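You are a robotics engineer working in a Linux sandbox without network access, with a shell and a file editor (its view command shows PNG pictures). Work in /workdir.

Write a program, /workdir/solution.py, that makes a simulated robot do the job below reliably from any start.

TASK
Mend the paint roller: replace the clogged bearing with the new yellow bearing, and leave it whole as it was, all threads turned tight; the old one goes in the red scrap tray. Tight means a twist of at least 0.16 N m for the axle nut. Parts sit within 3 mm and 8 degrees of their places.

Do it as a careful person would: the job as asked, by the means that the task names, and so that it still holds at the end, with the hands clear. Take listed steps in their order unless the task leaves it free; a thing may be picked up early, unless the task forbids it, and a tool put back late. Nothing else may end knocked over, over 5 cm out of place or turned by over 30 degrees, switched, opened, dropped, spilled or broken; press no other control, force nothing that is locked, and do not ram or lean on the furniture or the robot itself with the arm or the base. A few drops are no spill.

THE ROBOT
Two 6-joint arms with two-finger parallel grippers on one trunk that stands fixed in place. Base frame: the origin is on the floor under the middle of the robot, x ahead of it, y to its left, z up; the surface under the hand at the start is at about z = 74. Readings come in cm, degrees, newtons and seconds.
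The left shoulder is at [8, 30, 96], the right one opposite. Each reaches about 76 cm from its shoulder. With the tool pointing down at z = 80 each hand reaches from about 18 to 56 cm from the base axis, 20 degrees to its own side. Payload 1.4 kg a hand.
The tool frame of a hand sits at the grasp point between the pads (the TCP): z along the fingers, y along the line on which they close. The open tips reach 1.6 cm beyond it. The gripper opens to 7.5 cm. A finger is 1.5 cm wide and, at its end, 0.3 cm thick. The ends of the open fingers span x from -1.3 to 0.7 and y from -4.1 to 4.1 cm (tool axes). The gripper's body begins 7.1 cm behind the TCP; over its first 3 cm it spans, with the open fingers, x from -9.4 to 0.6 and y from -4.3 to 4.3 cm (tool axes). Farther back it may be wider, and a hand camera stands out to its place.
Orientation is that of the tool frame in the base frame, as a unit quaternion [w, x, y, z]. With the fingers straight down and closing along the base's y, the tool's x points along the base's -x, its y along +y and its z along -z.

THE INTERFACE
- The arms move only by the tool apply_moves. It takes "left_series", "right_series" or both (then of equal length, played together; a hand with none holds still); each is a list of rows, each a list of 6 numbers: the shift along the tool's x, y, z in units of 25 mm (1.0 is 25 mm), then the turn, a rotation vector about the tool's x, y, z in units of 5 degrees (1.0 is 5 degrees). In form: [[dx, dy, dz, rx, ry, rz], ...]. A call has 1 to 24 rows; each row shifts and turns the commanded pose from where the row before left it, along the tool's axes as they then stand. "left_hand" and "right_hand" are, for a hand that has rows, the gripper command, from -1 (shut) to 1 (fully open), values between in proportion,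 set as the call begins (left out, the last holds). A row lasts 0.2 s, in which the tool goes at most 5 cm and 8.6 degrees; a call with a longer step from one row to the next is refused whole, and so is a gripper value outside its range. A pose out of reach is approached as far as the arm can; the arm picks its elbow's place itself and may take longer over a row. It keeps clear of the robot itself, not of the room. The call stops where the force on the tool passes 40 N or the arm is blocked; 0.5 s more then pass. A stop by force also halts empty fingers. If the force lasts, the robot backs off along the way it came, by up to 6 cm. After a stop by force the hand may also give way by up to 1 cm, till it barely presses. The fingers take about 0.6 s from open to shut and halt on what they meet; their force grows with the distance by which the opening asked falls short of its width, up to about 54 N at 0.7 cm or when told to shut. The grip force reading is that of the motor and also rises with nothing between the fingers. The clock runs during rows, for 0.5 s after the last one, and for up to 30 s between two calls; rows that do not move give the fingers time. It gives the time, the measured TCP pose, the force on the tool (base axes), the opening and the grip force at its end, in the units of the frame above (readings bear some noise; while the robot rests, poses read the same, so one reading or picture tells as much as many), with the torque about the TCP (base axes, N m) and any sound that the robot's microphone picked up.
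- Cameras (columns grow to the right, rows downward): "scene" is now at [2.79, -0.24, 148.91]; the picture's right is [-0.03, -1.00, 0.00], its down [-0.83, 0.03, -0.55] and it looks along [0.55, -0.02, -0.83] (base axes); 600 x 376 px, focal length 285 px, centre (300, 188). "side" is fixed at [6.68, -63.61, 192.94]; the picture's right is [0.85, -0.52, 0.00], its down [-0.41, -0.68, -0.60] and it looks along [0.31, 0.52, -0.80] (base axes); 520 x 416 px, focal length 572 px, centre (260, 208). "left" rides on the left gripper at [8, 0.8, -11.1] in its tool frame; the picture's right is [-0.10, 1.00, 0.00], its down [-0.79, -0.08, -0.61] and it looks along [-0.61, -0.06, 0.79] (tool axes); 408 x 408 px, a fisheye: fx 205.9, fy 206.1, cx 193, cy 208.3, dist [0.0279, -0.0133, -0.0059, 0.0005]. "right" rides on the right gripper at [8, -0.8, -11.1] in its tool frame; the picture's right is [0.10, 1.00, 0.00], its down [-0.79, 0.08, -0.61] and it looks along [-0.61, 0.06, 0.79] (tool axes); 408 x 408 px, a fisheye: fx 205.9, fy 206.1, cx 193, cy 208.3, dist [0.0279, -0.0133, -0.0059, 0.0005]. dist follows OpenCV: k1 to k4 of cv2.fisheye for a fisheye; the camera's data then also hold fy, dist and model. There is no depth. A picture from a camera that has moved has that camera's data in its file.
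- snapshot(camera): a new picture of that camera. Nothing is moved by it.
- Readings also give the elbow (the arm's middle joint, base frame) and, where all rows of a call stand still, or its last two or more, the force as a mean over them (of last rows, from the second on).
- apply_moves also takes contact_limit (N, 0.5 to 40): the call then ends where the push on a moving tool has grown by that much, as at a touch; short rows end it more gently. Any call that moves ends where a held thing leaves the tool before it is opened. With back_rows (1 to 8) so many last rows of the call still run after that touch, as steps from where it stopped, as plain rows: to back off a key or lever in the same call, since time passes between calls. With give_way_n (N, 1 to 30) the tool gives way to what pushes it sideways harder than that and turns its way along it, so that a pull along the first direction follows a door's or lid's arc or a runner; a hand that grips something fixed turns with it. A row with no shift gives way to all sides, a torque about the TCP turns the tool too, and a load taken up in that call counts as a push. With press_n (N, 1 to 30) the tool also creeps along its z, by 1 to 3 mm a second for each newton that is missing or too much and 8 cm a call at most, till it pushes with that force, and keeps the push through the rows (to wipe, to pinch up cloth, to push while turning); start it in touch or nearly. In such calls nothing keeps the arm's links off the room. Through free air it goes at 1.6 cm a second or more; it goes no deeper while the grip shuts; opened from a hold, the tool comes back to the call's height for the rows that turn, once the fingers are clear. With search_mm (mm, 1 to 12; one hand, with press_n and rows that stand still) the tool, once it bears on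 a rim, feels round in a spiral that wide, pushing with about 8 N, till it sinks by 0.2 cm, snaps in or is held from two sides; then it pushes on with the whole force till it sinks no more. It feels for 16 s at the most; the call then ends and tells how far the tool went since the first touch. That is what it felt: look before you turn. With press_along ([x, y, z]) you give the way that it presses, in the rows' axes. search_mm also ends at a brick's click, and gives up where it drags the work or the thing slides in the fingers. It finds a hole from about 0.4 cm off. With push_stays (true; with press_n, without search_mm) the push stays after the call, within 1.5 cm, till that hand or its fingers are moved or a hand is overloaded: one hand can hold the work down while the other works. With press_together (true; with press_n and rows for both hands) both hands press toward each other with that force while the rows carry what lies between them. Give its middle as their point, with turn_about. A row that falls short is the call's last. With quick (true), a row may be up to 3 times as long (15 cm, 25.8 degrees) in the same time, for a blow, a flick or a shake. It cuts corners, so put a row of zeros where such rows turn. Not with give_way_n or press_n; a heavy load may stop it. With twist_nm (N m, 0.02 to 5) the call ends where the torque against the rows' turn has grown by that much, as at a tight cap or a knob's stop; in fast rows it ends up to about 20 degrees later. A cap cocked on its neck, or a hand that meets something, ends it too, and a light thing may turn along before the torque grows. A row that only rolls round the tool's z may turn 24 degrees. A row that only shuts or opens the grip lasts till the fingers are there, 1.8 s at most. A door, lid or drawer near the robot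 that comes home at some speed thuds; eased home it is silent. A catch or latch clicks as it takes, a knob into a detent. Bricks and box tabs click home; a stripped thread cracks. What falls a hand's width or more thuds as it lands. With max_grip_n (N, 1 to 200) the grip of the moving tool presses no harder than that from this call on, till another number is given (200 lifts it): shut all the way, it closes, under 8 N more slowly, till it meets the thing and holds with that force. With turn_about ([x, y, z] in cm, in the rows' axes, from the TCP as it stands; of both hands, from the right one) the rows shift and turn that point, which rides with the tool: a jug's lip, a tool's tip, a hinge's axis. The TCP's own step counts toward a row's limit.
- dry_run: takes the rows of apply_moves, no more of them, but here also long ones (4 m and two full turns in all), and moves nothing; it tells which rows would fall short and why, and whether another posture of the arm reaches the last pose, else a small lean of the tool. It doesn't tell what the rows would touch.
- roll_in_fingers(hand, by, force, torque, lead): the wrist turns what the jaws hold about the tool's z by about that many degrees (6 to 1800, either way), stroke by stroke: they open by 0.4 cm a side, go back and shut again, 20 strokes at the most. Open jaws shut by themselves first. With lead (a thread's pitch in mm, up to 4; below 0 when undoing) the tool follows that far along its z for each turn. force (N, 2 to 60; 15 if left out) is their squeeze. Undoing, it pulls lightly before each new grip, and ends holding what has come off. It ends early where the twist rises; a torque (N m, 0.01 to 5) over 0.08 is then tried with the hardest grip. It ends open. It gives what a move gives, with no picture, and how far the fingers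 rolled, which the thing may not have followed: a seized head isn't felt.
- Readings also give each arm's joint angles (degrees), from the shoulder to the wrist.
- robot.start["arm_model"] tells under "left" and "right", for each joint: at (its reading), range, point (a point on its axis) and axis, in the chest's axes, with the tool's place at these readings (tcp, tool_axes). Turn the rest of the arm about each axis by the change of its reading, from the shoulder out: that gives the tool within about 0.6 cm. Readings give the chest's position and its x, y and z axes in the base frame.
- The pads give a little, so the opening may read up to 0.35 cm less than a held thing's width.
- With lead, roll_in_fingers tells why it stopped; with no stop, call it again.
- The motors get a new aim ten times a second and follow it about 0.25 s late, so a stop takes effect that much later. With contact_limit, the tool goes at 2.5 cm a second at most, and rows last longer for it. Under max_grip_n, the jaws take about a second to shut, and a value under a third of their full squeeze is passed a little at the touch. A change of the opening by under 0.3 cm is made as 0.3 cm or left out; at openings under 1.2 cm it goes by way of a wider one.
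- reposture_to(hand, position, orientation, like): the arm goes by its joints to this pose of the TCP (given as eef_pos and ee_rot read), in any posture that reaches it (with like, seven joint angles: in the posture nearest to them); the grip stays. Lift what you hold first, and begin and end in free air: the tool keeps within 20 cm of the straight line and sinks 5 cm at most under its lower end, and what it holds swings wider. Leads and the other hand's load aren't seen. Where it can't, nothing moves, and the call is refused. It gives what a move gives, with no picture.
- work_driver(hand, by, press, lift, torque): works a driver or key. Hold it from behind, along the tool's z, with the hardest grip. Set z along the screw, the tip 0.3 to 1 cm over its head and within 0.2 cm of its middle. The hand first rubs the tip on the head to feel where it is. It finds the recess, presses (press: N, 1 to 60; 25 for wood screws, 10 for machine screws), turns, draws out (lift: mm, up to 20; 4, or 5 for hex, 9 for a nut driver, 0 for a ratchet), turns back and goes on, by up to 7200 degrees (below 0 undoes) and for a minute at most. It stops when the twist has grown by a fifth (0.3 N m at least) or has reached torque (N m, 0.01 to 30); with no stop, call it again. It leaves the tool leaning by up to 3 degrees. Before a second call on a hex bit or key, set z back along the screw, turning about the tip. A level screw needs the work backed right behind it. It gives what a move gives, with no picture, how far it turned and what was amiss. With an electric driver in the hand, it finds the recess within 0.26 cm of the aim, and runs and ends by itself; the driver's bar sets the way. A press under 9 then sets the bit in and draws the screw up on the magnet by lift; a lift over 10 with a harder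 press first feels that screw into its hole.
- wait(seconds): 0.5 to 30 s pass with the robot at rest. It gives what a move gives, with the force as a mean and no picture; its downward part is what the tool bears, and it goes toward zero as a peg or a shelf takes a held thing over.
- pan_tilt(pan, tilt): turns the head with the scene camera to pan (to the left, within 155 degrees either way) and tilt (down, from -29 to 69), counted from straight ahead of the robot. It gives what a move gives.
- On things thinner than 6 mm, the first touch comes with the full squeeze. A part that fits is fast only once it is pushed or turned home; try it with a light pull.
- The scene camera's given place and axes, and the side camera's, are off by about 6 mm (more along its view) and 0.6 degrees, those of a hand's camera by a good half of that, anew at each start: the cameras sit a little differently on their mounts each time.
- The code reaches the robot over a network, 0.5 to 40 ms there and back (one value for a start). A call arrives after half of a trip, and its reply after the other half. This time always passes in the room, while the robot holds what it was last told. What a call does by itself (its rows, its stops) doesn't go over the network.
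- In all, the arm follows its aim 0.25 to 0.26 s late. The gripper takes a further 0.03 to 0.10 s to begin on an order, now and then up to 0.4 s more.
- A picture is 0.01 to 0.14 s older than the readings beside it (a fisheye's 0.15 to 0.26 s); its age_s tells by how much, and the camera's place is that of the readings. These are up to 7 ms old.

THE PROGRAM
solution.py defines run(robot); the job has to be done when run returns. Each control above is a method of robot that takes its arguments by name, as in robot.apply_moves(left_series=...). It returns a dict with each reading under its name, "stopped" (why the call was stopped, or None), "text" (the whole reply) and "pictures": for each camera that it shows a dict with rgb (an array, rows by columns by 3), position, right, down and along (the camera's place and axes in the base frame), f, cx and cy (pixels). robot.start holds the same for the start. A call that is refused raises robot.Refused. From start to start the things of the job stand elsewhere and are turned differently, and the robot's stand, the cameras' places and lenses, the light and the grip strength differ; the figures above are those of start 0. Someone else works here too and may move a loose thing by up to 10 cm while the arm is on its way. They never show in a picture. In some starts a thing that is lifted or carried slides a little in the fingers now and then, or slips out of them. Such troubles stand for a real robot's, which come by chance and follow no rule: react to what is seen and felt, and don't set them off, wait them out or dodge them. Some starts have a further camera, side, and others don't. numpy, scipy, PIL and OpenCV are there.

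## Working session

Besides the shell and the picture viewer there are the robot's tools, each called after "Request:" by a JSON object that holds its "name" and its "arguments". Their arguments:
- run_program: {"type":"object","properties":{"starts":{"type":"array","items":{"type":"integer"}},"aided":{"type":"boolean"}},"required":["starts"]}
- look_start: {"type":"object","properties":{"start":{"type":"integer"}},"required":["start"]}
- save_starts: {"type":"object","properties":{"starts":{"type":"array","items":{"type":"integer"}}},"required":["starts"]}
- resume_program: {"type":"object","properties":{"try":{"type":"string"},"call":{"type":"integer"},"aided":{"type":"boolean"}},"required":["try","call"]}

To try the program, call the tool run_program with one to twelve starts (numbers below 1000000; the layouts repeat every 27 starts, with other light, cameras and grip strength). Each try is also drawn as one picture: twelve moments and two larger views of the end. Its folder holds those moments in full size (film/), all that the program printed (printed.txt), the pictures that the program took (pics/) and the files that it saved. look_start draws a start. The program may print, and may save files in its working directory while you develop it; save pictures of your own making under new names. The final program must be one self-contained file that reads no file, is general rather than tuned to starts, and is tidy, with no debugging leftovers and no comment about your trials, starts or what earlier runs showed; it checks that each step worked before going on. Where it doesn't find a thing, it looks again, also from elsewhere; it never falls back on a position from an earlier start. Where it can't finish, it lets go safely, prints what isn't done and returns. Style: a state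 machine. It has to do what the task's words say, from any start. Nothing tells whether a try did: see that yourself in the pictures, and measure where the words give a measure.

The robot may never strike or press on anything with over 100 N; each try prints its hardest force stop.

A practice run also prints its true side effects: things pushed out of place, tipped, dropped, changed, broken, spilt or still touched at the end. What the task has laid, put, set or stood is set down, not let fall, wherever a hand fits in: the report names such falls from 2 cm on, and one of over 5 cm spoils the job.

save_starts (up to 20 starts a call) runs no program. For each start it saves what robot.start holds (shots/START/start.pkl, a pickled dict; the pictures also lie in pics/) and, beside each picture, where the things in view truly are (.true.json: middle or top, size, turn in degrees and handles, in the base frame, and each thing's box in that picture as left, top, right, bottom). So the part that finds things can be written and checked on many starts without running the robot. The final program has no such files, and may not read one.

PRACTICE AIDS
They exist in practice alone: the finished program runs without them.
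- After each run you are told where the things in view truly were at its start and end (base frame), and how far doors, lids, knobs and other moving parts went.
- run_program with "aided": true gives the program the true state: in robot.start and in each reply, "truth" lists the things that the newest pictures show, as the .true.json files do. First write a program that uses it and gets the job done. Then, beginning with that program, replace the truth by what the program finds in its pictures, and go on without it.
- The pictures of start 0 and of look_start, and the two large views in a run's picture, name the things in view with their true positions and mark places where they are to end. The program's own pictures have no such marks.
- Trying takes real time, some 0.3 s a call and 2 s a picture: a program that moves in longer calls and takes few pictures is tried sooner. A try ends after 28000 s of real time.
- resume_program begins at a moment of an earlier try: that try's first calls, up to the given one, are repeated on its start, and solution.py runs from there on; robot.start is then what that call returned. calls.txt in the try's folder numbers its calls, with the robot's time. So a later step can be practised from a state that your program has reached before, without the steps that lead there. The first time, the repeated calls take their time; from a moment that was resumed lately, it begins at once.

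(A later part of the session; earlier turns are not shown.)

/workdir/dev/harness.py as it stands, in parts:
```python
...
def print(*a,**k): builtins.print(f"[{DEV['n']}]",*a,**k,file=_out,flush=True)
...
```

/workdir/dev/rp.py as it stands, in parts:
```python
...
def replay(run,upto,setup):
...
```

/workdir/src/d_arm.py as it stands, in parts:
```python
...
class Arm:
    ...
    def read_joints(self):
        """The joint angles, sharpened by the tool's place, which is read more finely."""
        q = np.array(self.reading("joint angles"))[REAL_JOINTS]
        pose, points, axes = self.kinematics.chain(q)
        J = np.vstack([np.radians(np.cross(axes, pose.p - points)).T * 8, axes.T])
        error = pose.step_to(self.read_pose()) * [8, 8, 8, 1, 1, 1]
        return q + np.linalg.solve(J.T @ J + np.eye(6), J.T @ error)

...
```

```bash
cd /workdir; cat src/f_job.py
```

```text
# ---------------------------------------------------------------- the job

THREAD = 0.87                    # how far the nut rises till it is off
STROKE = 150.0                   # the wrist's turn, in degrees, between two grips of the nut
RISE = 0.15 * STROKE / 360       # the nut's way in a stroke
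TIGHT, TIGHT_ENOUGH = 0.34, 0.28       # twists as they are read, with up to 0.1 N m of the wrist's own friction
CENTRED = 0.2                    # how far from the axle the sleeve may be seen
MOST_TROUBLES = 12


class Job:
    """The state machine: each state is a method that returns the next one."""

    def __init__(self, robot):
        self.link, self.bench = Link(robot), Bench()
        self.hands = [Hand(self.link, side, self.bench) for side in ("left", "right")]
        self.hand = None                   # the one that works on the roller
        self.threaded, self.tight, self.rounds = True, False, 0
        self.misplaced, self.reseats = None, 0         # a part on the axle that has to be put on anew
        self.reserved = {}
        self.entry = None                  # where, from the plate's middle, parts have been found to go on the axle

    def run(self):
        state, troubles = self.survey, 0
        while state:
            try:
                state = state()
            except (Trouble, np.linalg.LinAlgError) as trouble:
                print(f"Trouble: {trouble}.")
                troubles += 1
                state = self.recover if troubles <= MOST_TROUBLES else self.give_up

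    def choose(self):
        """Picks the next step by what is on the axle."""
        bench = self.bench
        if bench.stack != bench.mended[:len(bench.stack)] or self.misplaced in bench.stack:
            return self.unscrew if bench.stack[-1] is bench.nut else self.take_off
        if bench.stack != bench.mended:
            return self.put_on
        if not self.tight:
            return self.screw_on
        return self.finish if bench.in_tray else self.scrap

    # -- finding things

    def survey(self):
        for hand in self.hands:
            hand.stand_by()
        for pan, tilt in ((0, 55), (-30, 58), (30, 58), (-60, 58), (60, 58), (0, 40)):
            self.link.call("pan_tilt", pan=pan, tilt=tilt)
            self.link.call("wait", seconds=0.5)
            view = self.link.view("scene")
            board = find_board(view, lambda pose: sum((hand.body(pose) for hand in self.hands), []))
            if board:
                break
        else:
            raise Trouble("the work board is nowhere in sight")
        for hand in self.hands:
            hand.board = board
        view.pose = board.inv @ view.pose
        self.bench.tray = find_tray(view, [])
        self.hand = max(self.hands, key=lambda hand: hand.plan_grasp(self.bench.nut)[1])
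        self.use(self.hand)
        return self.search

    def use(self, hand):
        """Gets the other hand out of the way, and this one ready."""
        for other in self.hands:
            if other is not hand:
                other.park()
        if not hand.calibrated:
            hand.calibrate(np.zeros(3) if hand is self.hand else np.array([4.0, -44.0, 0.0]))
        return hand

    def lookouts(self):
        """Views of the board, one after another, from more and more places."""
        for roll in (0, 60, -60):
            for y in (-14, -28, 0):
                yield self.hand, self.use(self.hand).overlook(np.array([4.0, y, 0.0]), roll)
        for hand in self.hands:
            if hand is not self.hand:
                for y in (-28, -42):
                    yield hand, self.use(hand).overlook(np.array([4.0, y, 0.0]))

    def search(self):
        """Finds the parts whose places are not known."""
        lost = [part for part in self.bench.parts if part.pose is None]
        for hand, view in self.lookouts() if lost else ():
            for part in lost:
                part.pose = part.pose or hand.spot(part, view)
            if all(part.pose for part in lost):
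                break
        for part in lost:
            if part.pose is None:
                raise Trouble(f"the {part.name} is nowhere in sight")
        return self.choose if self.reserved else self.reserve

    def seen_on_axle(self, part):
        """Looks from above, from up to three sides, whether a part is the top one on the axle."""
        hand, bench = self.use(self.hand), self.bench
        heights = [part.pose.p[2] if part.pose else part.seat + THREAD * (part is bench.nut)]
        for roll in (0, 50, -50):
            view, sights = hand.overlook(np.zeros(3), roll), []
            for height in (part.seat, HUB_TOP) if part is bench.sleeve else heights:
                part.pose = upright(*hand.plate.p[:2], height)
                sights.append((hand.measure(part, view, 0.13), part.pose))
            agreement, part.pose = max(sights, key=lambda sight: sight[0])
            if agreement:
                if part is bench.sleeve and part.pose.p[2] > part.seat:
                    self.misplaced = part
                return True
        part.pose = None
        return False

    def inspect(self):
        """Checks what is known against fresh views: a part may have been moved, or have fallen on the axle."""
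        bench, stack = self.bench, self.bench.stack
        for part in bench.parts:
            if part.pose is None and len(stack) < 4 and part.seat == bench.mended[len(stack)].seat and self.seen_on_axle(part):
                stack.append(part)
                self.threaded = part is bench.nut
        while stack and not self.seen_on_axle(stack[-1]):
            stack.pop()
            self.tight = False
        view = self.hand.overlook(np.array([4.0, -14.0, 0.0]))
        for part in bench.parts:
            if part.pose and part not in stack and not (part is bench.clogged and bench.in_tray):
                if not self.hand.measure(part, view):
                    part.pose = None
        return self.search

    # -- when something has gone wrong

    def empty(self, hand):
        """Sets down what a hand holds, or notes that it is gone, and lifts the hand clear."""
        bench, part = self.bench, hand.held
        if part and hand.grips(part):
            if hand.from_axle(hand.pose @ hand.grip) < 2:
                self.lift_clear(hand)
            return self.put_aside(hand)
        if part:
            part.pose = hand.held = None
            bench.stack = [other for other in bench.stack if other is not part]
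        if hand.opening == 0:
            hand.set_opening(max(hand.width + 1.0, part.opening if part else 0))
        below = ABOVE_AXLE + 2 - hand.pose.p[2]
        if hand.calibrated and below > 0:
            with suppress(Trouble):
                hand.move(hand.pose.shifted((below if hand.from_axle(hand.pose) < 3.5 else 3) * UP), speed=0.8)

    def recover(self):
        if self.hand is None or not self.hand.calibrated:
            return self.survey
        if self.threaded and self.hand.held is self.bench.nut:
            self.hand.held = None
        for hand in self.hands:
            self.empty(hand)
        return self.inspect

    def give_up(self):
        bench = self.bench
        for hand in self.hands if self.hand else ():
            for step in (self.empty, Hand.lower_and_open, Hand.park):
                with suppress(Trouble, np.linalg.LinAlgError):
                    step(hand)
        undone = [f"the {part.name} is not on the axle" for part in bench.mended if part not in bench.stack]
        undone += ["the nut is not tightened"] * (not self.tight) + ["the clogged bearing is not in the tray"] * (not bench.in_tray)
        print("Not done:", "; ".join(undone) or "the hands are not parked")

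    # -- loose parts

    def room_at(self, spots, part):
        """The share that spots have of the room that a part needs; the hand needs much of it beside tall things."""
        bench = self.bench
        things = [(self.hand.plate((x, 0, 0)), 2.0, 4.0 if x and part.wall else 9.0) for x in range(0, 20, 3)]
        things += [(bench.tray.p, 8.0, 3.5)] if bench.tray else []
        for other in bench.parts:
            place = self.reserved.get(other) if other in bench.stack else other.pose and other.pose.p
            if other is not part and place is not None:
                together = {part, other} in ({bench.sleeve, bench.new}, {bench.sleeve, bench.clogged})
                things.append((place, other.radius, 9.0 if together else 3.5))
        return np.min([(np.linalg.norm((spots - place)[:, :2], axis=1) - radius - part.radius) / gap
                       for place, radius, gap in things], axis=0)

    def spots_for(self, hand, part, grip, receiver=None, lean=None):
        """The places on the board that a hand, and a receiver with that lean, can reach; the best first."""
        spots = level_grid((BOARD[0] + 3, 15, -44, PLATE[2] - 3.9), 1.0).reshape(-1, 3)
        spots = spots[(spots[:, 0] > BOARD[0] + 1 + part.pieces[0][0]) & (hand.distance(spots) < hand.span(grip))]
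        far = np.linalg.norm(spots, axis=1)
        if receiver not in (None, hand):
            far = np.maximum(hand.distance(spots), receiver.distance(spots))
        if receiver:
            far = far + (80 if receiver is hand else 20) * (receiver.distance(spots) > receiver.span(part.grip(lean)))
        room = self.room_at(spots, part)
        return spots[np.argsort(far / 80 - np.minimum(room, 1.0) + 9 * (room < 0.25))]

    def receiver_of(self, part):
        return (self.scrapper(), 30) if part is self.bench.clogged else ()

    def reserve(self):
        """Shares out the room on the board among the parts that will come off."""
        for part in self.bench.stack * 4:
            for spot in self.spots_for(self.hand, part, part.grip(), *self.receiver_of(part))[:1]:
                self.reserved[part] = spot
        return self.choose

    def put_aside(self, hand, receiver=None, lean=None):
        """Sets the held part down on the best place that the hand, and a receiver with that lean, get well at."""
        part = hand.held
        spots = self.spots_for(hand, part, hand.grip, *((receiver, lean) if receiver else self.receiver_of(part)))
        spots = spots[self.room_at(spots, part) > 0.15][:80]
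        for least, taker in ((0.4, receiver), (0.05, receiver), (0.05, None)):
            for spot in spots:
                if hand.plan_release(part, spot, hand.grip)[1] > least:
                    if not taker or taker.plan_release(part, spot, part.grip(lean))[1] > least:
                        return hand.set_down(spot)
        raise Trouble(f"there is no free place for the {part.name}")

    def fetch(self, part, hand, leans):
        """Picks up a loose part; if it is out of that hand's reach, it is first moved nearer."""
        for _ in range(3):
            lean, score = hand.best_lean(part, leans)
            if score >= 0:
                return self.use(hand).pick_up(part, lean)
            farther = (30, 40) if part.wall else (10, 25, 40)
            options = [(*h.best_lean(part, (part.lean, *farther)), h) for h in (hand, *self.hands)]
            lean, score, helper = max(options, key=lambda option: min(option[1], 0.2))
            self.use(helper).pick_up(part, lean)
            self.put_aside(helper, hand, leans[-1])
        raise Trouble(f"the {part.name} cannot be brought within reach")

    # -- the nut

    def at_nut(self, angle, rise=0.0):
        """The tool's pose on the nut, at an angle from the middle of the wrist's range."""
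        nut = self.bench.nut
        return upright(*nut.pose.p + rise * UP, self.hand.outward(nut.pose.p) + angle) @ nut.grip().inv

    def turn_wrist(self, to, rise=(0.0, 0.0), step=7.5, **options):
        """Turns the hand about the nut to an angle, in rows of `step` degrees, going from one height to another."""
        hand = self.hand
        now = wrapped(heading_of(hand.tool_at(hand.aim)) - hand.outward(self.bench.nut.pose.p))
        hand.move(*[self.at_nut(*row) for row in np.linspace((now, rise[0]), (to, rise[1]), int(abs(to - now) / step) + 2)],
                  speed=2.7, **options)

    def regrip_nut(self, angle, force=HARD_GRIP):
        hand, nut = self.hand, self.bench.nut
        hand.set_opening(nut.width + 1.3)
        self.turn_wrist(angle, (0.5, 0.5))
        hand.move(self.at_nut(angle, 0.1), speed=0.2, rest=0)
        hand.settle(self.at_nut(angle), 0.12, 0.1)
        hand.shut(force)
        if not hand.grips(nut):
            raise Trouble("the fingers missed the nut")

    def measure_nut(self):
        """Corrects the nut's place by sight; returns its height over its seat, by its parallax against the end bearing."""
        hand, nut, below = self.hand, self.bench.nut, self.bench.end_bearing
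        view, z = hand.look(), nut.pose.p[2]
        if hand.measure(below, view):
            pose, agreement, _ = nut.fit(view, upright(*below.pose.p[:2], z), (0.04, 0.04, 0.4, 0.3, 0.3))
            z = pose.p[2] if agreement > 0.6 else z
        nut.pose.p[2] = np.clip((nut.pose.p[2] + z) / 2, nut.seat, nut.seat + THREAD + 0.1)
        hand.measure(nut, view)
        return z - nut.seat

    def nut_is_free(self):
        """A light pull tells whether the nut has left its thread."""
        hand = self.hand
        tool, before = hand.tool_at(hand.aim), hand.pose.p[2]
        hand.move(tool.shifted(0.7 * UP), speed=0.4)
        free = hand.pose.p[2] - before > 0.3
        if not free:
            hand.move(tool)
        return free

    def unscrew(self):
        hand, nut = self.hand, self.bench.nut
        self.threaded, self.tight = True, False
        hand.approach(nut)
        for count in range(36):
            self.regrip_nut(-STROKE / 2)
            self.turn_wrist(STROKE / 2, (0, RISE))
            nut.pose = nut.pose.shifted(RISE * UP)
            if nut.pose.p[2] > nut.seat + THREAD + 0.03 and count % 2 == 0:
                nut.pose.p[2] = nut.seat + THREAD + 0.04
                hand.hold(nut)
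                if self.nut_is_free():
                    self.threaded = False
                    return self.set_aside
                hand.held = None
            if count % 4 == 3:
                self.measure_nut()
        raise Trouble("the nut does not come off")

    def screw_on(self):
        """Runs the nut down to its seat, stroke by stroke, in a light grip that slips before the twist gets high."""
        hand, nut = self.hand, self.bench.nut
        self.threaded, spare = True, 2
        if hand.held:
            hand.held, nut.pose = None, upright(*nut.pose.p[:2], nut.seat + THREAD - 0.1)
        else:
            hand.approach(nut)
            self.regrip_nut(STROKE / 2, LIGHT_GRIP)
        for count in range(26):
            watch = {"step": 5.0, "twist_nm": 0.25} if nut.pose.p[2] < nut.seat + 0.15 else {}
            try:
                self.turn_wrist(-STROKE / 2, (-0.1, -0.1 - RISE), **watch)
            except Stopped:
                break
            spare -= nut.pose.p[2] < nut.seat + RISE
            nut.pose.p[2] = max(nut.pose.p[2] - RISE, nut.seat)
            if spare < 0 or (watch and hand.reading("ft_torque")[2] > 0.22):
                break
            if count % 2 == 0:
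                self.measure_nut()
            self.regrip_nut(STROKE / 2, LIGHT_GRIP)
        return self.tighten

    def tighten(self):
        """Turns the nut by small steps till the twist is there, or till the fingers roll over its corners."""
        hand, nut, most = self.hand, self.bench.nut, 0.0
        hand.set_opening(nut.width + 1.3)
        hand.move(hand.pose.shifted(0.6 * UP), speed=0.3)
        self.measure_nut()
        self.regrip_nut(20)
        for angle in np.arange(18.5, -20, -1.5):
            self.turn_wrist(angle)
            twist = hand.reading("ft_torque")[2]
            most = max(most, twist)
            if most > TIGHT or most > max(TIGHT_ENOUGH, twist + 0.1):
                break
        hand.let_go(nut, nut.pose)
        if most < TIGHT_ENOUGH:
            self.rounds += 1
            if self.rounds % 5 == 0:
                raise Trouble("the nut does not get tight")
        elif self.measure_nut() > 0.4:
            self.misplaced = nut
            raise Trouble("the nut has jammed above its seat")
        else:
            self.tight = True
        return self.choose

    # -- taking the roller apart

    def take_off(self):
        part = self.bench.stack[-1]
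        self.hand.take(part, higher=0.2 if part is self.bench.end_bearing else 0.0)
        return self.set_aside

    def lift_clear(self, hand):
        """Lifts the held part along the axle till it is seen above it."""
        part, heading = hand.held, heading_of(hand.pose)
        if part.wall and (hand.pose @ hand.grip).p[2] < HUB_TOP:
            hand.carry(upright(*hand.plate.p[:2], HUB_TOP + 2, heading), 0.4)
            hand.held_pose()
        for _ in range(3):
            hand.carry(upright(*hand.plate.p[:2], ABOVE_AXLE, heading), 0.5)
            if hand.held_pose().p[2] > AXLE_TOP + 0.5:
                self.bench.stack = [other for other in self.bench.stack if other is not part]
                self.misplaced = None if part is self.misplaced else self.misplaced
                return
        raise Trouble(f"the {part.name} does not come off the axle")

    def set_aside(self):
        self.lift_clear(self.hand)
        self.put_aside(self.hand)
        return self.choose

    # -- putting it together

    def slip_over(self, place, edge, heading):
        """Lowers the held part past an edge at that height; where it catches, it lifts and tries beside. Returns where."""
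        hand = self.hand
        through = edge - (0.22 if hand.held is self.bench.nut else 0.4)
        for count in range(28):
            spot = place + 0.07 * np.sqrt(count) * np.array([np.cos(2.4 * count), np.sin(2.4 * count)])
            if hand.tap(upright(*spot, edge, heading), 0.8) < through:
                return spot
        raise Trouble(f"the {hand.held.name} does not go on")

    def put_on(self):
        """Fetches the next part and threads it on the axle; the sleeve also has to go over the bearing's hub."""
        hand, bench = self.hand, self.bench
        part = bench.mended[len(bench.stack)]
        self.fetch(part, hand, (part.lean,))
        heading, score = hand.plan_axle(part, hand.grip)
        if score < 0:
            raise Trouble(f"the {part.name} lies badly in the fingers")
        hand.travel(upright(*hand.plate.p[:2], ABOVE_AXLE, heading) @ hand.grip.inv)
        hand.held_pose()
        place = hand.plate.p[:2]
        if part is bench.sleeve:
            place = upright(*place, 0, heading)(-CORE)[:2]
            hand.align(upright(*place, AXLE_TOP + 1.0, heading), 0.3, 2)
            hand.carry(upright(*place, HUB_TOP + 1.2, heading))
            hand.held_pose()
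            self.slip_over(place, HUB_TOP, heading)
        else:
            if self.entry is None:
                self.entry = 0.1 * unit((hand.shoulder - hand.plate.p)[:2])
            self.entry = self.slip_over(place + self.entry, AXLE_TOP, heading) - place
        bench.stack.append(part)
        return self.screw_on if part is bench.nut else self.seat

    def seat(self):
        """Lowers the held part to its seat, lets go, and checks that it sits there.

        The core may stick on a hub, short of its seat; the end bearing, which the axle guides, then presses it home.
        """
        hand, bench, part = self.hand, self.bench, self.hand.held
        goal = upright(*hand.plate.p[:2], part.seat, heading_of(hand.pose))
        if part is bench.sleeve:
            goal = goal @ Pose(-CORE / 2)
        above, short = (0.9, 0.3) if part is bench.end_bearing else (0.4, 0.85)
        for _ in range(3):
            hand.carry(goal.shifted((above + 0.2) * UP), 0.4)
            hand.align(goal.shifted(above * UP), 0.1, 2)
            hand.carry(goal.shifted(-0.35 * UP), 0.2)
            if part is bench.end_bearing and hand.held_pose().p[2] > part.seat + 0.2:
                hand.press(goal)
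            if hand.held_pose().p[2] < part.seat + short:
                break
        else:
            self.misplaced = bench.sleeve if part is bench.end_bearing else None
            raise Trouble(f"the {part.name} does not get down to its seat")
        hand.let_go(part, goal)
        if not hand.measure(part, hand.look()):
            raise Trouble(f"the {part.name} is not seen on its seat")
        if part is bench.sleeve and hand.from_axle(part.pose) > CENTRED and self.reseats < 3:
            self.reseats += 1
            hand.take(part)
            return self.seat
        return self.choose

    # -- the scrap

    def scrapper(self):
        """The hand that is nearer to the tray."""
        tray = self.bench.tray.p if self.bench.tray else np.array([9.0, BOARD[2], 0.0])
        return min(self.hands, key=lambda hand: hand.distance(tray))

    def locate_tray(self, hand):
        bench = self.bench
        point = bench.tray.p if bench.tray else np.array([9.0, BOARD[2] + 8, 0.0])
        for roll, y in ((0, 0), (50, 0), (-50, 0), (0, 12)):
            tray = find_tray(hand.overlook(point + (0, y, 0), roll), hand.solids(bench.tray))
            if tray:
                bench.tray = tray
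                return
        raise Trouble("the scrap tray is nowhere in sight")

    def tray_is_there(self, hand):
        view, ring = hand.look(), self.bench.tray(4 * circle(30) + TRAY_FLOOR * UP)
        ring = ring[view.sees(ring, hand.solids(self.bench.tray))]
        return len(ring) > 0 and view.look_up(red(*tints(view)), view.project(ring)).mean() > 0.75

    def scrap(self):
        bench, hand = self.bench, self.scrapper()
        self.locate_tray(self.use(hand))
        self.fetch(bench.clogged, hand, (10, 25, 35))
        for _ in range(3):
            hand.bring_over(bench.tray(TRAY_FLOOR * UP))
            if self.tray_is_there(hand):
                break
            self.locate_tray(hand)
        hand.set_down(bench.tray(TRAY_FLOOR * UP), 0.15)
        if not self.tray_is_there(hand):
            raise Trouble("the clogged bearing is not seen in the tray")
        bench.in_tray = True
        return self.choose

    def finish(self):
        for hand in self.hands:
            hand.park()
        print("Done: the roller is whole with its new bearing, the nut is tight, and the clogged bearing is in the tray.")


def run(robot):
    Job(robot).run()
```

```bash
cd /workdir; ls dev; cat dev/build.sh dev/ed.py
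```

```text
aided.py
base.py
build.sh
calls.py
cam.py
core_track.py
e1.py
e10.py
e11.py
e2.py
e3.py
e4.py
e5.py
e6.py
e7.py
e8.py
e9.py
ed.py
fit0.py
freeze.py
harness.py
joints.py
kin.py
lag.py
lag2.py
lib.py
mock.py
mont.py
replay.py
resume.py
rp.py
seg.sh
shape.py
st.sh
strip.py
summ.sh
texts.py
tints.py
x1.py
x2.py
x3.py
#!/bin/bash
cd /workdir; cat src/*.py dev/harness.py "$@" > solution.py; python3 -m py_compile solution.py
def sub(f,a,b):
    s=open('/workdir/src/'+f).read(); assert s.count(a)==1,(f,a,s.count(a)); open('/workdir/src/'+f,'w').write(s.replace(a,b))
def cut(f,a,b,new):
    s=open('/workdir/src/'+f).read(); assert s.count(a)==1,(f,a,s.count(a)); i=s.index(a); j=s.index(b,i); open('/workdir/src/'+f,'w').write(s[:i]+new+s[j:])
```

```bash
cd /workdir; cat dev/harness.py; cat dev/rp.py dev/replay.py dev/freeze.py dev/resume.py
```

```text
# ---- dev harness
import pickle, time, traceback, builtins, functools
np.set_printoptions(precision=2, suppress=True, linewidth=220)
LOG=[]; DEV={'truth':[],'B':None,'n':0,'depth':0}
_out=open('out.txt','w')
def print(*a,**k): builtins.print(f"[{DEV['n']}]",*a,**k,file=_out,flush=True)
def pexc(): print(traceback.format_exc())
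_call=Link.call
def _logged(self,name,**k):
    r=_call(self,name,**k); DEV['n']+=1; LOG.append(('call',name,k,r))
    if name=='snapshot': DEV['truth']=r.get('truth',[])
    if r.get('stopped'): print('STOPPED',r['stopped'])
    for l in r.get('text','').split('\n'):
        if 'sound' in l.lower() or 'heard' in l.lower(): print('SOUND',l)
    return r
Link.call=_logged
_look=Arm.take_view
def _look2(self,*a,**k):
    v=_look(self,*a,**k)
    parts={p.name:(p.pose.p.copy(),p.pose.R.copy()) for p in self.bench.parts if p.pose is not None}
    LOG.append(('look',self.side,dict(pose=(v.pose.p,v.pose.R),tool=(v.tool.p,v.tool.R),agree=v.agreement,width=self.width,state=self.state.copy(),n=DEV['n'],parts=parts,held=self.held and self.held.name),None))
    if v.agreement<0.6: print('   low board agreement',round(v.agreement,2))
    return v
Arm.take_view=_look2
NAMES={'nut':'axle nut','end bearing':'black end','sleeve':'sleeve','core':'core','clogged bearing':'clogged','new bearing':'new yellow'}
def true_of(part):
    for t in DEV['truth']:
        if NAMES[part.name] in t['name'] and 'centre' in t: return DEV['B'].inv(t['centre']),t['tilt'],t['foot_top_z'][0]-74.9
_fit=Part.fit
def _fit2(self,view,guess,*a,**k):
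    r=_fit(self,view,guess,*a,**k); t=true_of(self) if DEV['B'] else None
    c=r[0]((0,0,self.height/2))
    print('     fit',self.name,r[0].p,'tilt %.1f'%angle_between(r[0].R[:,2],UP),'moved',r[0].p-guess.p,'agree %.2f col %.2f'%r[1:3],*(('| err',c-t[0],'tilt',t[1],'foot %.1f'%t[2]) if t else ()))
    return r
Part.fit=_fit2
def trace(cls,*names):
    for name in names:
        def wrap(f,name=name):
            @functools.wraps(f)
            def g(self,*a,**k):
                print(' '*DEV['depth']+name,*[x.name if isinstance(x,Part) else x.p if isinstance(x,Pose) else x.side if isinstance(x,Arm) else x for x in a])
                DEV['depth']+=1
                try: return f(self,*a,**k)
                finally: DEV['depth']-=1
            return g
        if hasattr(cls,name): setattr(cls,name,wrap(getattr(cls,name)))
def after(cls,*names):
    for name in names:
        def wrap(f,name=name):
            def g(self,*a,**k):
                r=f(self,*a,**k); show(self if isinstance(self,Arm) else self.hand,'    after '+name); return r
            return g
        if hasattr(cls,name): setattr(cls,name,wrap(getattr(cls,name)))
def true_board(start):
    T={t['name']:t for t in start['truth']}; b=T['roller work board']; R=turn([0,0,b['yaw']+90])
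    return Pose(np.r_[b['centre'][:2],74.9]+R@[-9,26,0],R)
def show(a,tag=''):
    p=a.pose@a.grip if a.held else a.pose; print(tag,'part' if a.held else 'tcp',p.p,'lag',(a.command-a.read_joints()).round(1),'F',a.reading('wrist_force'),'T',a.reading('ft_torque'),'w',a.width,a.reading('finger_force'))
def devsave(robot): pickle.dump({'start':robot.start,'log':LOG},open('log.pkl','wb'))
trace(Job,'survey','search','recover','fetch','locate_tray','unscrew','take_off','set_aside','inspect','give_up','seat','put_on','slip_over','screw_on','tighten','scrap','finish')
trace(Hand,'press','calibrate','park','approach','set_down','let_go','align','travel')
after(Hand,'shut','carry','tap'); after(Job,'turn_wrist','nut_is_free')
def result(cls,*names):
    for name in names:
        def wrap(f,name=name):
            def g(self,*a,**k):
                r=f(self,*a,**k); print('    =',name,np.round(r,2) if isinstance(r,(float,np.ndarray)) else r); return r
            return g
        setattr(cls,name,wrap(getattr(cls,name)))
result(Hand,'approach','tap'); result(Job,'measure_nut','tray_is_there','seen_on_axle','slip_over')
_fin=Job.finish
def _fin2(self):
    r=_fin(self)
    if DEV['B']:
        self.link.call('pan_tilt',pan=0,tilt=55); self.link.view('scene'); truth_line(self)
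        for t in DEV['truth']:
            if 'frame' in t['name'] or 'core' in t['name'] or 'tray' in t['name']: print('   TRUE',t['name'],DEV['B'].inv(t['centre']))
    return r
Job.finish=_fin2
_settle=Arm.settle
def _settle2(self,pose,*a,**k):
    n=DEV['n']; e0=(self.pose@(a[2] if len(a)>2 else Pose())).step_to(pose); e=_settle(self,pose,*a,**k); print('      settle',DEV['n']-n,'calls',e0[:3],'->',e[:3],'%.1f deg'%np.linalg.norm(e[3:])); return e
Arm.settle=_settle2
_ft=find_tray
def find_tray(*a):
    r=_ft(*a); t=[t for t in DEV['truth'] if t['name']=='red scrap tray']
    print('   tray',r and (r.p,turn_of(r.R)[2].round(1)),t and DEV['B'].inv(t[0]['centre'])); return r
_cal=Hand.calibrate
def _cal2(self,*a):
    _cal(self,*a); print('   state',self.state[:6],'mount',self.given_mounts[0].step_to(self.true_mount))
Hand.calibrate=_cal2
def truth_line(self):
    for p in self.bench.parts:
        t=true_of(p)
        if t: print('   TRUE',p.name,t[0],'tilt',t[1],'foot %.1f'%t[2],'| believed',p.pose and p.pose.p)
_rec=Job.recover
def _rec2(self):
    if DEV['B']: self.link.view('scene'); truth_line(self)
    return _rec(self)
Job.recover=_rec2
def run(robot):
    try:
        if 'truth' in robot.start: DEV['B']=true_board(robot.start)
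        Job(robot).run()
    except Exception: pexc()
    finally: devsave(robot)
# rp.py: replay(run, upto, setup) runs a run's own program on its logged replies; setup(G) may patch it
import sys,pickle,os
class Done(BaseException): pass
def replay(run,upto,setup):
    d='/workdir/runs/'+run; L=pickle.load(open(d+'/log.pkl','rb')); calls=[x for x in L['log'] if x[0]=='call']
    os.makedirs('/tmp/rp',exist_ok=True); os.chdir('/tmp/rp')
    G={'__name__':'sol'}; exec(open(d+'/solution.py').read(),G)
    class R:
        start=L['start']; n=0
        class Refused(Exception): pass
        def __getattr__(s,name):
            def f(**k):
                if s.n>=min(upto,len(calls)): raise Done
                x=calls[s.n]; assert x[1]==name,(s.n,name,x[1]); s.n+=1; return x[3]
            return f
    r=R()
    if 'truth' in r.start: G['DEV']['B']=G['true_board'](r.start)
    job=G['Job'](r); setup(G,r,job)
    try: job.run()
    except Done: pass
    return G,job
# replay.py RUN call [call..] : replays a run's own program on its logged replies, freezes the job just before call+1
import sys,pickle,os
exec(open('/workdir/dev/freeze.py').read())
d='/workdir/runs/'+sys.argv[1]; want=sorted(map(int,sys.argv[2:])); L=pickle.load(open(d+'/log.pkl','rb')); calls=[x for x in L['log'] if x[0]=='call']
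os.makedirs('/tmp/rp',exist_ok=True); os.chdir('/tmp/rp'); os.makedirs('/workdir/frozen',exist_ok=True)
G={'__name__':'sol'}; exec(open(d+'/solution.py').read(),G)
class Done(BaseException): pass
class R:
    start=L['start']; n=0
    class Refused(Exception): pass
    def __getattr__(s,name):
        def f(**k):
            x=calls[s.n]; assert x[1]==name,(s.n,name,x[1]); s.n+=1; return x[3]
        return f
r=R(); G['DEV']['B']=G['true_board'](r.start); job=G['Job'](r)
def hook(cls,name):
    f=getattr(cls,name)
    def g(self,*a,**k):
        if r.n in want:
            pickle.dump({'job':freeze(job,G),'start':{k:v for k,v in r.start.items()},'n':r.n},open(f'/workdir/frozen/{sys.argv[1]}_{r.n}.pkl','wb')); print('frozen',r.n,'before',name); want.remove(r.n)
            if not want: raise Done
        return f(self,*a,**k)
    setattr(cls,name,g)
for n in('take_off','set_aside','seat','slip_over','put_on','screw_on','tighten','scrap','unscrew','regrip_nut'): hook(G['Job'],n)
for n in('set_down','align','approach','travel'): hook(G['Hand'],n)
try: job.run()
except Done: pass

# ---- dev: freeze / thaw of the job's state
import pickle, io, types
def freeze(job, G):
    class P(pickle.Pickler):
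        def persistent_id(self, o):
            if o is job.link.robot: return ('robot',)
            if isinstance(o,(type,types.FunctionType)) and G.get(getattr(o,'__name__',''),None) is o and getattr(o,'__module__','')==G['Job'].__module__: return ('g',o.__name__)
    f=io.BytesIO(); reply=job.link.reply
    job.link.reply={k:v for k,v in reply.items() if k not in('pictures','truth')}
    P(f,3).dump(job); job.link.reply=reply; return f.getvalue()
def thaw(data, robot, G):
    class U(pickle.Unpickler):
        def persistent_load(self, p): return robot if p[0]=='robot' else G[p[1]]
    return U(io.BytesIO(data)).load()

def resumed(robot, name):
    F=pickle.load(open(f'/workdir/frozen/{name}.pkl','rb'))
    job=thaw(F['job'],robot,globals()); DEV['B']=true_board(F['start']); DEV['n']=F['n']; DEV['start']=F['start']
    return job
def devsave(robot): pickle.dump({'start':DEV.get('start',robot.start),'log':LOG},open('log.pkl','wb'))
SEEN={}
def tell(job,tag,cams=None,keys=('sleeve','core','yellow')):
    T={}
    for cam in cams or (job.hand.side,'scene'):
        job.link.view(cam); T.update({t['name']:t for t in DEV['truth']})
        if all(any(k in n for n in T) for k in keys): break
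    print('##',tag,' | '.join(f"{k} {DEV['B'].inv(t['centre'])[:2]} t{t['tilt']} y{t['yaw']} z{t['foot_top_z'][0]-74.9:.1f}" for k in keys for n,t in T.items() if k in n and 'centre' in t))
    SEEN.update(T); return {k:t for k in keys for n,t in SEEN.items() if k in n}
STIFF=np.array([1.4,1.4,1.4,.17,.17,.17])
def press(h,tip,force,twist=0):
    q=h.read_joints(); rise=derivative(lambda d:(h.tool_at(q+d)@tip).p[2],6)
    lead=-force*rise*.573/STIFF
    if twist: q=h.joints_for((h.tool_at(q)@tip).nudged([0,0,0,0,0,twist])@tip.inv,q)[0]
    h.play(np.linspace(h.command,q+h.trail.mean(0)+lead,7)[1:],3); h.aim=h.read_joints()
    show(h,'   press %d %d'%(force,twist))
def redo(robot,run,a,b):
    for x in pickle.load(open(f'/workdir/frozen/{run}_calls.pkl','rb'))[a:b]:
        if x[0]!='snapshot': r=getattr(robot,x[0])(**x[1])
    return r
```

```bash
cd /workdir; cat dev/mock.py; ls runs | tail -30; cat dev/lib.py | head -60
```

```text
# mock.py START [fault ...]: runs the job's logic on ideal kinematics with a toy world (no pictures)
import sys,time,traceback
exec(open('/workdir/dev/lib.py').read())
def mock(n,faults=(),seed=None):
    rnd=np.random.default_rng(seed)
    S=pickle.load(open(f'/workdir/shots/{n}/start.pkl','rb'))
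    T={t['name']:t for f in sorted(glob.glob(f'/workdir/shots/{n}/pics/*.true.json')) for t in json.load(open(f))['things']}
    B=true_board({'truth':list(T.values())})
    if seed is not None: B=B.nudged(np.r_[rnd.normal(0,.5,2),rnd.normal(0,.2),0,0,rnd.normal(0,.7)])
    W={p.name:upright(0,0,p.seat) for p in roller_parts()}; PT={p.name:p for p in roller_parts()}
    W['new bearing']=upright(*B.inv(T['new yellow bearing']['centre'])[:2],0) if 'new yellow bearing' in T else upright(2,-21,0)
    off={s:rnd.normal(0,1,6)*[.5,.5,.3,1.8,1.6,2.2]*(seed is not None) for s in('left','right')}
    class R:
        start=S; n=0; reply=dict(S); held={}; nut=0.0; on=True; lifts=0
        class Refused(Exception): pass
        K={s:Kinematics(S,s) for s in('left','right')}
        q={s:np.array(S[s+'_joint angles'])[REAL_JOINTS] for s in K}; c=dict(q); cmd={}
        def wait(s,**k): return s.reply
        pan_tilt=wait
        def snapshot(s,camera): return dict(pictures=S['pictures'])
        def apply_moves(s,**k):
            s.n+=1; side='left' if 'left_series' in k else 'right'; K=s.K[side]; r=s.reply=dict(s.reply); r['stopped']=None
            tool=B.inv@K.pose(s.q[side]+off[side]); g=k.get(side+'_hand')
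            if g is not None:
                if g>-1:
                    r[side+'_width']=(g+1)*3.75
                    if side in s.held:
                        nm,_=s.held.pop(side); p=W[nm].p
                        z=(14+min(s.nut,.87) if nm=='nut' else PT[nm].seat) if np.hypot(*p[:2])<1 else .4 if p[1]<-46 else 0
                        if p[2]-z>.8: print('  FELL',nm,p)
                        W[nm]=upright(*p[:2]*(z<1)+(rnd.normal(0,.2,2) if seed is not None and z==0 else 0),z)
                elif side not in s.held:
                    r[side+'_width']=0.0
                    for nm,p in W.items():
                        d=tool(PAD)-p.p
                        if abs(np.hypot(*d[:2])-PT[nm].wall)<.8 and abs(d[2]-PT[nm].pinch)<.55: s.held[side]=(nm,tool.inv@p); r[side+'_width']=PT[nm].width
            r[side+'_ft_torque']=[0,0,0]
            for row in k[side+'_series']:
                assert np.linalg.norm(row[:3])<=2.001 and np.linalg.norm(row[3:])<=8.6/5+1e-3
                s.cmd[side]=s.cmd.get(side,K.pose(s.q[side]))@Pose(np.array(row[:3])*2.5,turn(np.array(row[3:])*5))
                s.c[side]=K.solve(s.cmd[side],s.c[side])[0]; f=Arm.FRICTION*.9; s.q[side]=np.clip(s.q[side],s.c[side]-f,s.c[side]+f)
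                new=B.inv@K.pose(s.q[side]+off[side]); assert s.q[side][3]<88.5,s.q[side]
                if side in s.held:
                    nm,g=s.held[side]; was=W[nm].p[2]; W[nm]=new@g
                    if nm=='nut' and np.hypot(*W[nm].p[:2])<1 and W[nm].p[2]<15.8:
                        s.nut=min(s.nut+wrapped(heading_of(new)-heading_of(tool))*.15/360,.9)
                        if s.nut<.86: W[nm]=upright(0,0,14+max(s.nut,0))
                        if s.nut<0:
                            r[side+'_ft_torque']=[0,0,-s.nut*50]
                            if 'twist_nm' in k and -s.nut*50>.2: r['stopped']='torque grew'; s.cmd.pop(side); break
                    if was<PT[nm].seat*(np.hypot(*W[nm].p[:2])<1)+1.2<=W[nm].p[2]:
                        s.lifts+=1
                        if f'drop{s.lifts}' in faults:
                            s.held.pop(side); p=W[nm].p; r[side+'_width']=0.0; r['stopped']='held thing left'; s.cmd.pop(side)
                            W[nm]=upright(0,0,14.87 if nm=='nut' else PT[nm].seat) if np.hypot(*p[:2])<1 else upright(p[0]+1,p[1]-1,0); break
                tool=new
            P=K.pose(s.q[side]); x,y,z,w=Rotation.from_matrix(P.R).as_quat(); a=np.zeros(7); a[REAL_JOINTS]=s.q[side]
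            r[side+'_eef_pos']=P.p; r[side+'_ee_rot']=[w,x,y,z]; r[side+'_joint angles']=a
            return r
    class V: pass
    def take_view(self,solids):
        self.state[:6]=off[self.side]; v=V(); v.tool=self.pose; v.pose=v.tool@self.mount; v.agreement=.9; return v
    def fit(self,view,guess,spread,solids=(),pivot=0):
        t=W[self.name]; ok=np.linalg.norm(t.p-guess.p)<.5+3*max(spread[:3]); return (Pose(t.p,turn(np.cross(guess.R[:,2],t.R[:,2])*57.3)@guess.R) if ok else guess),.9*ok,.9*ok
    Arm.take_view=take_view; Arm.calibrate_mount=lambda s:True; Part.fit=fit; Part.likely_places=lambda s,v,so:[W[s.name].p]
    G=globals(); G['find_board']=lambda *a:B; G['find_tray']=lambda *a:upright(8,-51.5,0); Job.tray_is_there=lambda s,h:True
    def settle(self,pose,within=0,height=0,tip=Pose(),tries=0):
        q=self.joints_for(pose@tip.inv)[0]; self.play([q]); r.q[self.side]=q; self.play([],1); self.aim=self.read_joints(); return np.zeros(6)
    Arm.settle=settle
    r=R(); job=Job(r); log=[]
    def shove(nm):
        for _ in range(200):
            a=rnd.uniform(0,7); p=W[nm].p+rnd.uniform(3,10)*np.array([np.cos(a),np.sin(a),0]); rad=PT[nm].radius
            if inset(BOARD,p)>rad+.3 and inset(PLATE,p)<-rad-1 and inset((3,13,-56.5,-46.5),p)<-rad-1 and all(np.linalg.norm((p-q.p)[:2])>rad+PT[k].radius+1 for k,q in W.items() if k!=nm):
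                log.append(f'MOVED {nm[:3]} {p[0]:.1f},{p[1]:.1f}'); W[nm]=upright(*p); return
    G['print']=lambda *a,**k: log.append('{'+' '.join(map(str,a))[:70].replace('Trouble: ','').replace('the ','')+'}') if not str(a[0]).startswith('Done') else log.append('DONE')
    for name in('set_down','approach'):
        for h in job.hands:
            def wrap(f=getattr(h,name),name=name,h=h):
                def g(*a,**k):
                    if name=='set_down': log.append(f'{h.side[0]}:{h.held.name[:3]}>{a[0][0]:.0f},{a[0][1]:.0f}')
                    elif f'move_{a[0].name[:3]}' in faults and a[0] not in job.bench.stack: faults.remove(f'move_{a[0].name[:3]}'); shove(a[0].name)
                    return f(*a,**k)
                return g
            setattr(h,name,wrap())
    t=time.time(); faults0=list(faults)
    try: job.run()
    except Exception: traceback.print_exc()
    del G['print']; print('OK ' if 'DONE' in log else 'BAD',n,seed,faults0,job.hand.side,r.n,'calls %.0fs'%(time.time()-t),' '.join(log),'|',' '.join('%.1f'%p.p[2] for p in W.values()))
HARD=(2,3,11,12,13,21,21,23,26)
if sys.argv[1]=='stress':
    starts=sorted(int(d.split('/')[-1]) for d in glob.glob('/workdir/shots/*'))
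    for seed in (range(int(sys.argv[2]),int(sys.argv[3])) if ',' not in sys.argv[2] else [int(x) for x in sys.argv[2].split(',') if x]):
        g=np.random.default_rng(seed+10**6); n=g.choice(starts if g.random()<.5 else [n for n in starts if n%27 in HARD]); f=[]
        if g.random()<.85: f.append('move_'+g.choice(['new','sle','end','nut','clo']))
        if g.random()<.15: f.append('drop%d'%g.integers(1,12))
        mock(int(n),f,seed); sys.stdout.flush()
else:
    for a in sys.argv[1].split(','): mock(int(a),list(sys.argv[2:]))
027_start39
028_start23
029_start23
030_start23
031_start23
032_start27
032_start28
032_start29
032_start30
032_start31
032_start32
032_start33
032_start34
032_start35
032_start36
032_start37
032_start38
034_start30
035_start40
035_start41
035_start42
035_start43
035_start44
035_start45
035_start46
035_start48
035_start50
035_start57
035_start66
035_start67
import sys,pickle,glob,json
for f in sorted(glob.glob('/workdir/src/*.py')): exec(open(f).read())
from PIL import Image, ImageDraw
np.set_printoptions(precision=2, suppress=True, linewidth=220)
def load(run):
    d=glob.glob(f'/workdir/runs/{run}*')[0]; return pickle.load(open(d+'/log.pkl','rb'))
def looks(L):
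    out=[]; pic=None
    for x in L['log']:
        if x[0]=='call' and x[1]=='snapshot': pic=x
        if x[0]=='look':
            v=View(pic[3]['pictures'][x[1]]); v.read=v.pose; m=x[2]; v.pose=Pose(*m['pose']); v.tool=Pose(*m['tool']); v.n=m['n']; v.width=m['width']; v.agreement=m['agree']; v.side=x[1]
            v.truth=pic[3].get('truth',[]); v.mount=v.tool.inv@v.pose; v.free=hand_mask(v,v.mount,v.width); v.meta=m; out.append(v)
    return out
def true_board(start):
    T={t['name']:t for t in start['truth']}; b=T['roller work board']; R=turn([0,0,b['yaw']+90])
    return Pose(np.r_[b['centre'][:2],74.9]+R@[-9,26,0],R)
def rect(v,origin,ex,ey,half=3.2,res=.02,grid=.5):
    t=np.arange(-half,half+1e-6,res); P=np.array(origin,float)+t[None,:,None]*np.array(ex)+t[::-1,None,None]*np.array(ey)
    px=v.project(P).astype(np.float32); im=cv2.remap(v.rgb,px[...,0],px[...,1],cv2.INTER_CUBIC).clip(0,255).astype(np.uint8)
    n=len(t)
    if grid:
        for g in np.arange(-int(half/grid),int(half/grid)+1)*grid:
            k=int(round((g+half)/res)); w=3 if abs(g-round(g))>.01 else 6
            im[n//2-w:n//2+w,k]=(0,255,0); im[k,n//2-w:n//2+w]=(0,255,0)
    return im
def plan(v,c,**k): return rect(v,c,(1,0,0),(0,1,0),**k)
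def elev(v,c,**k):
    d=np.array(c)-v.pose.p; d[2]=0; d=unit(d); return rect(v,c,np.cross(d,UP),UP,**k)
def tile(ims,cols,path='/tmp/m.png',labels=None):
    h=max(i.shape[0] for i in ims); w=max(i.shape[1] for i in ims); W=np.zeros((h*((len(ims)+cols-1)//cols),w*min(cols,len(ims)),3),np.uint8)
    for k,i in enumerate(ims):
        i=np.ascontiguousarray(i).clip(0,255).astype(np.uint8)
        if labels: cv2.putText(i,str(labels[k]),(3,12),0,.4,(0,255,0))
        W[(k//cols)*h:(k//cols)*h+i.shape[0],(k%cols)*w:(k%cols)*w+i.shape[1]]=i
    Image.fromarray(W).save(path)
NAMES={'nut':'axle nut','end bearing':'black end','sleeve':'sleeve','core':'core','clogged bearing':'clogged','new bearing':'new yellow'}
def truths(v,B,parts):
    """true poses (upright approximations; tilt reported) of parts in a view"""
    out={}
    for p in parts:
        for t in v.truth:
            if NAMES[p.name] in t['name'] and 'centre' in t: out[p.name]=(Pose(B.inv(t['centre'])-p.height/2*UP),t['tilt'])
    return out
def runs(pat): return sorted(d.split('/')[-1] for d in glob.glob(f'/workdir/runs/{pat}') if glob.glob(d+'/log.pkl'))
def load(run):
    d=(glob.glob(f'/workdir/runs/{run}') or glob.glob(f'/workdir/runs/{run}*'))[0]; return pickle.load(open(d+'/log.pkl','rb'))
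def overlay(v,scale=1.3,parts=True):
    im=cv2.resize(v.rgb.clip(0,255).astype(np.uint8),None,fx=scale,fy=scale,interpolation=cv2.INTER_CUBIC)
    def dots(P,c):
        P=P[v.sees(P,[])]
        for x,y in (v.project(P)+.5)*scale-.5: cv2.circle(im,(int(round(x)),int(round(y))),0 if scale<1.6 else 1,c,-1)
    dots(slab_edges(BOARD,BOARD_EDGE_Z,.7,v.pose.p)[0],(255,0,255)); dots(slab_edges(PLATE,PLATE_EDGE_Z,.4,v.pose.p)[0],(0,255,255))
    if parts:
        for p in roller_parts():
            if p.name in v.meta['parts']:
                g=Pose(*v.meta['parts'][p.name]); dots(g(p.edges(g.inv(v.pose.p))[0][::2]),(0,255,0))
    return im
```

```bash
cd /workdir; cat > /tmp/lagstat.py <<'E'
import sys; sys.path.insert(0,'/workdir/dev')
from rp import *
import numpy as np
for run in sys.argv[1:]:
    rec=[]
    def setup(G,r,job):
        f=G['Arm'].learn_trail
        def g(self,w):
            rec.append((r.n,self.read_joints()-self.aim,self.trail.copy())); return f(self,w)
        G['Arm'].learn_trail=g
    replay(run,5000,setup)
    e=np.array([x[1] for x in rec]); print(run,len(e),'max',abs(e).max(0).round(2),'p90',np.percentile(abs(e),90,axis=0).round(2))
    T=np.array([x[2] for x in rec]); print('  low',T[:,0].min(0).round(2),T[:,0].max(0).round(2)); print('  high',T[:,1].min(0).round(2),T[:,1].max(0).round(2))
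    print('  big',[(n,d.round(1)) for n,d,_ in rec if abs(d).max()>1.3][:6])
E
(python3 /tmp/lagstat.py 035_start40 035_start41 035_start43 > /tmp/l1.txt 2>&1 &) ; timeout 550 python3 /tmp/lagstat.py 035_start45 035_start46 035_start66; sleep 20; cat /tmp/l1.txt
```

```text
035_start45 33 max [0.21 0.72 0.76 0.68 0.78 0.4 ] p90 [0.16 0.47 0.54 0.44 0.33 0.33]
  low [-0.28 -0.91 -0.7  -0.8  -0.5  -0.52] [-0.24 -0.85 -0.67 -0.57 -0.5  -0.45]
  high [0.25 0.76 0.43 0.6  0.5  0.39] [0.31 0.88 0.7  0.6  0.5  0.5 ]
  big []
035_start46 42 max [0.27 0.76 1.92 1.21 0.7  0.53] p90 [0.21 0.45 0.55 0.39 0.45 0.31]
  low [-0.29 -0.9  -0.95 -0.7  -0.5  -0.56] [-0.22 -0.85 -0.53 -0.39 -0.5  -0.46]
  high [0.13 0.78 0.24 0.6  0.5  0.44] [0.4  0.98 0.74 0.6  0.5  0.52]
  big [(389, array([ 0.1,  0.8, -1.9,  1.2,  0. ,  0.1]))]
035_start66 222 max [1.44 0.87 3.27 4.81 1.74 0.93] p90 [0.33 0.53 0.61 0.91 0.35 0.47]
  low [-0.39 -0.94 -0.98 -0.68 -0.5  -0.68] [ 0.01 -0.45 -0.56  2.42 -0.5  -0.35]
  high [-0.04  0.5   0.24  0.34  0.5   0.35] [0.35 1.28 0.72 2.72 0.51 0.57]
  big [(334, array([-1.4, -0.6,  3.3, -4.8, -1.7, -0.5])), (355, array([-1.3, -0.7,  3. , -3.4, -1.6, -0.6])), (376, array([-1.3, -0.8,  2.9, -2.2, -1.7, -0.9])), (397, array([-0.9, -0.6,  2.9, -1.9, -1.7, -0.3])), (424, array([-0.2,  0.7,  0.2,  2.7, -0. , -0.4])), (1722, array([0.2, 0.4, 0.2, 2.1, 0.2, 0.4]))]
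035_start40 28 max [0.4  1.02 1.5  1.34 0.67 0.84] p90 [0.3  0.81 0.96 1.17 0.49 0.48]
  low [-0.29 -1.05 -1.19 -1.31 -0.5  -0.5 ] [-0.22 -0.85 -0.7  -0.52 -0.5  -0.44]
  high [0.12 0.69 0.4  0.6  0.5  0.46] [0.25 1.11 0.8  0.77 0.62 0.51]
  big [(1096, array([ 0.2, -0. , -1.1,  1.3,  0.4, -0.2])), (1180, array([-0.2,  1. , -1.5,  1.3,  0. , -0.5]))]
035_start41 33 max [0.55 1.97 1.38 2.05 0.87 2.62] p90 [0.23 0.42 0.93 0.62 0.37 0.43]
  low [-0.39 -0.89 -0.82 -0.7  -0.5  -0.53] [-0.2  -0.85 -0.65 -0.23 -0.5  -0.49]
  high [ 0.15  0.77 -0.14  0.6   0.5   0.46] [0.27 0.94 0.7  0.6  0.5  0.5 ]
  big [(231, array([ 0.1, -0.3,  1.4, -0.8,  0. ,  0.3])), (774, array([-0.6, -2. ,  1.4,  2. ,  0.9,  2.6])), (824, array([ 0.1, -0. ,  1.3, -0.6, -0. , -0.3]))]
035_start43 33 max [0.23 0.6  1.36 0.85 0.57 0.53] p90 [0.17 0.37 0.68 0.43 0.31 0.45]
  low [-0.31 -0.96 -0.7  -0.75 -0.5  -0.54] [-0.25 -0.85 -0.57 -0.42 -0.5  -0.5 ]
  high [ 0.18  0.69 -0.01  0.6   0.5   0.45] [0.27 0.9  0.7  0.6  0.5  0.5 ]
  big [(541, array([ 0.1,  0.3,  1.4, -0.7, -0.3,  0.5]))]
```

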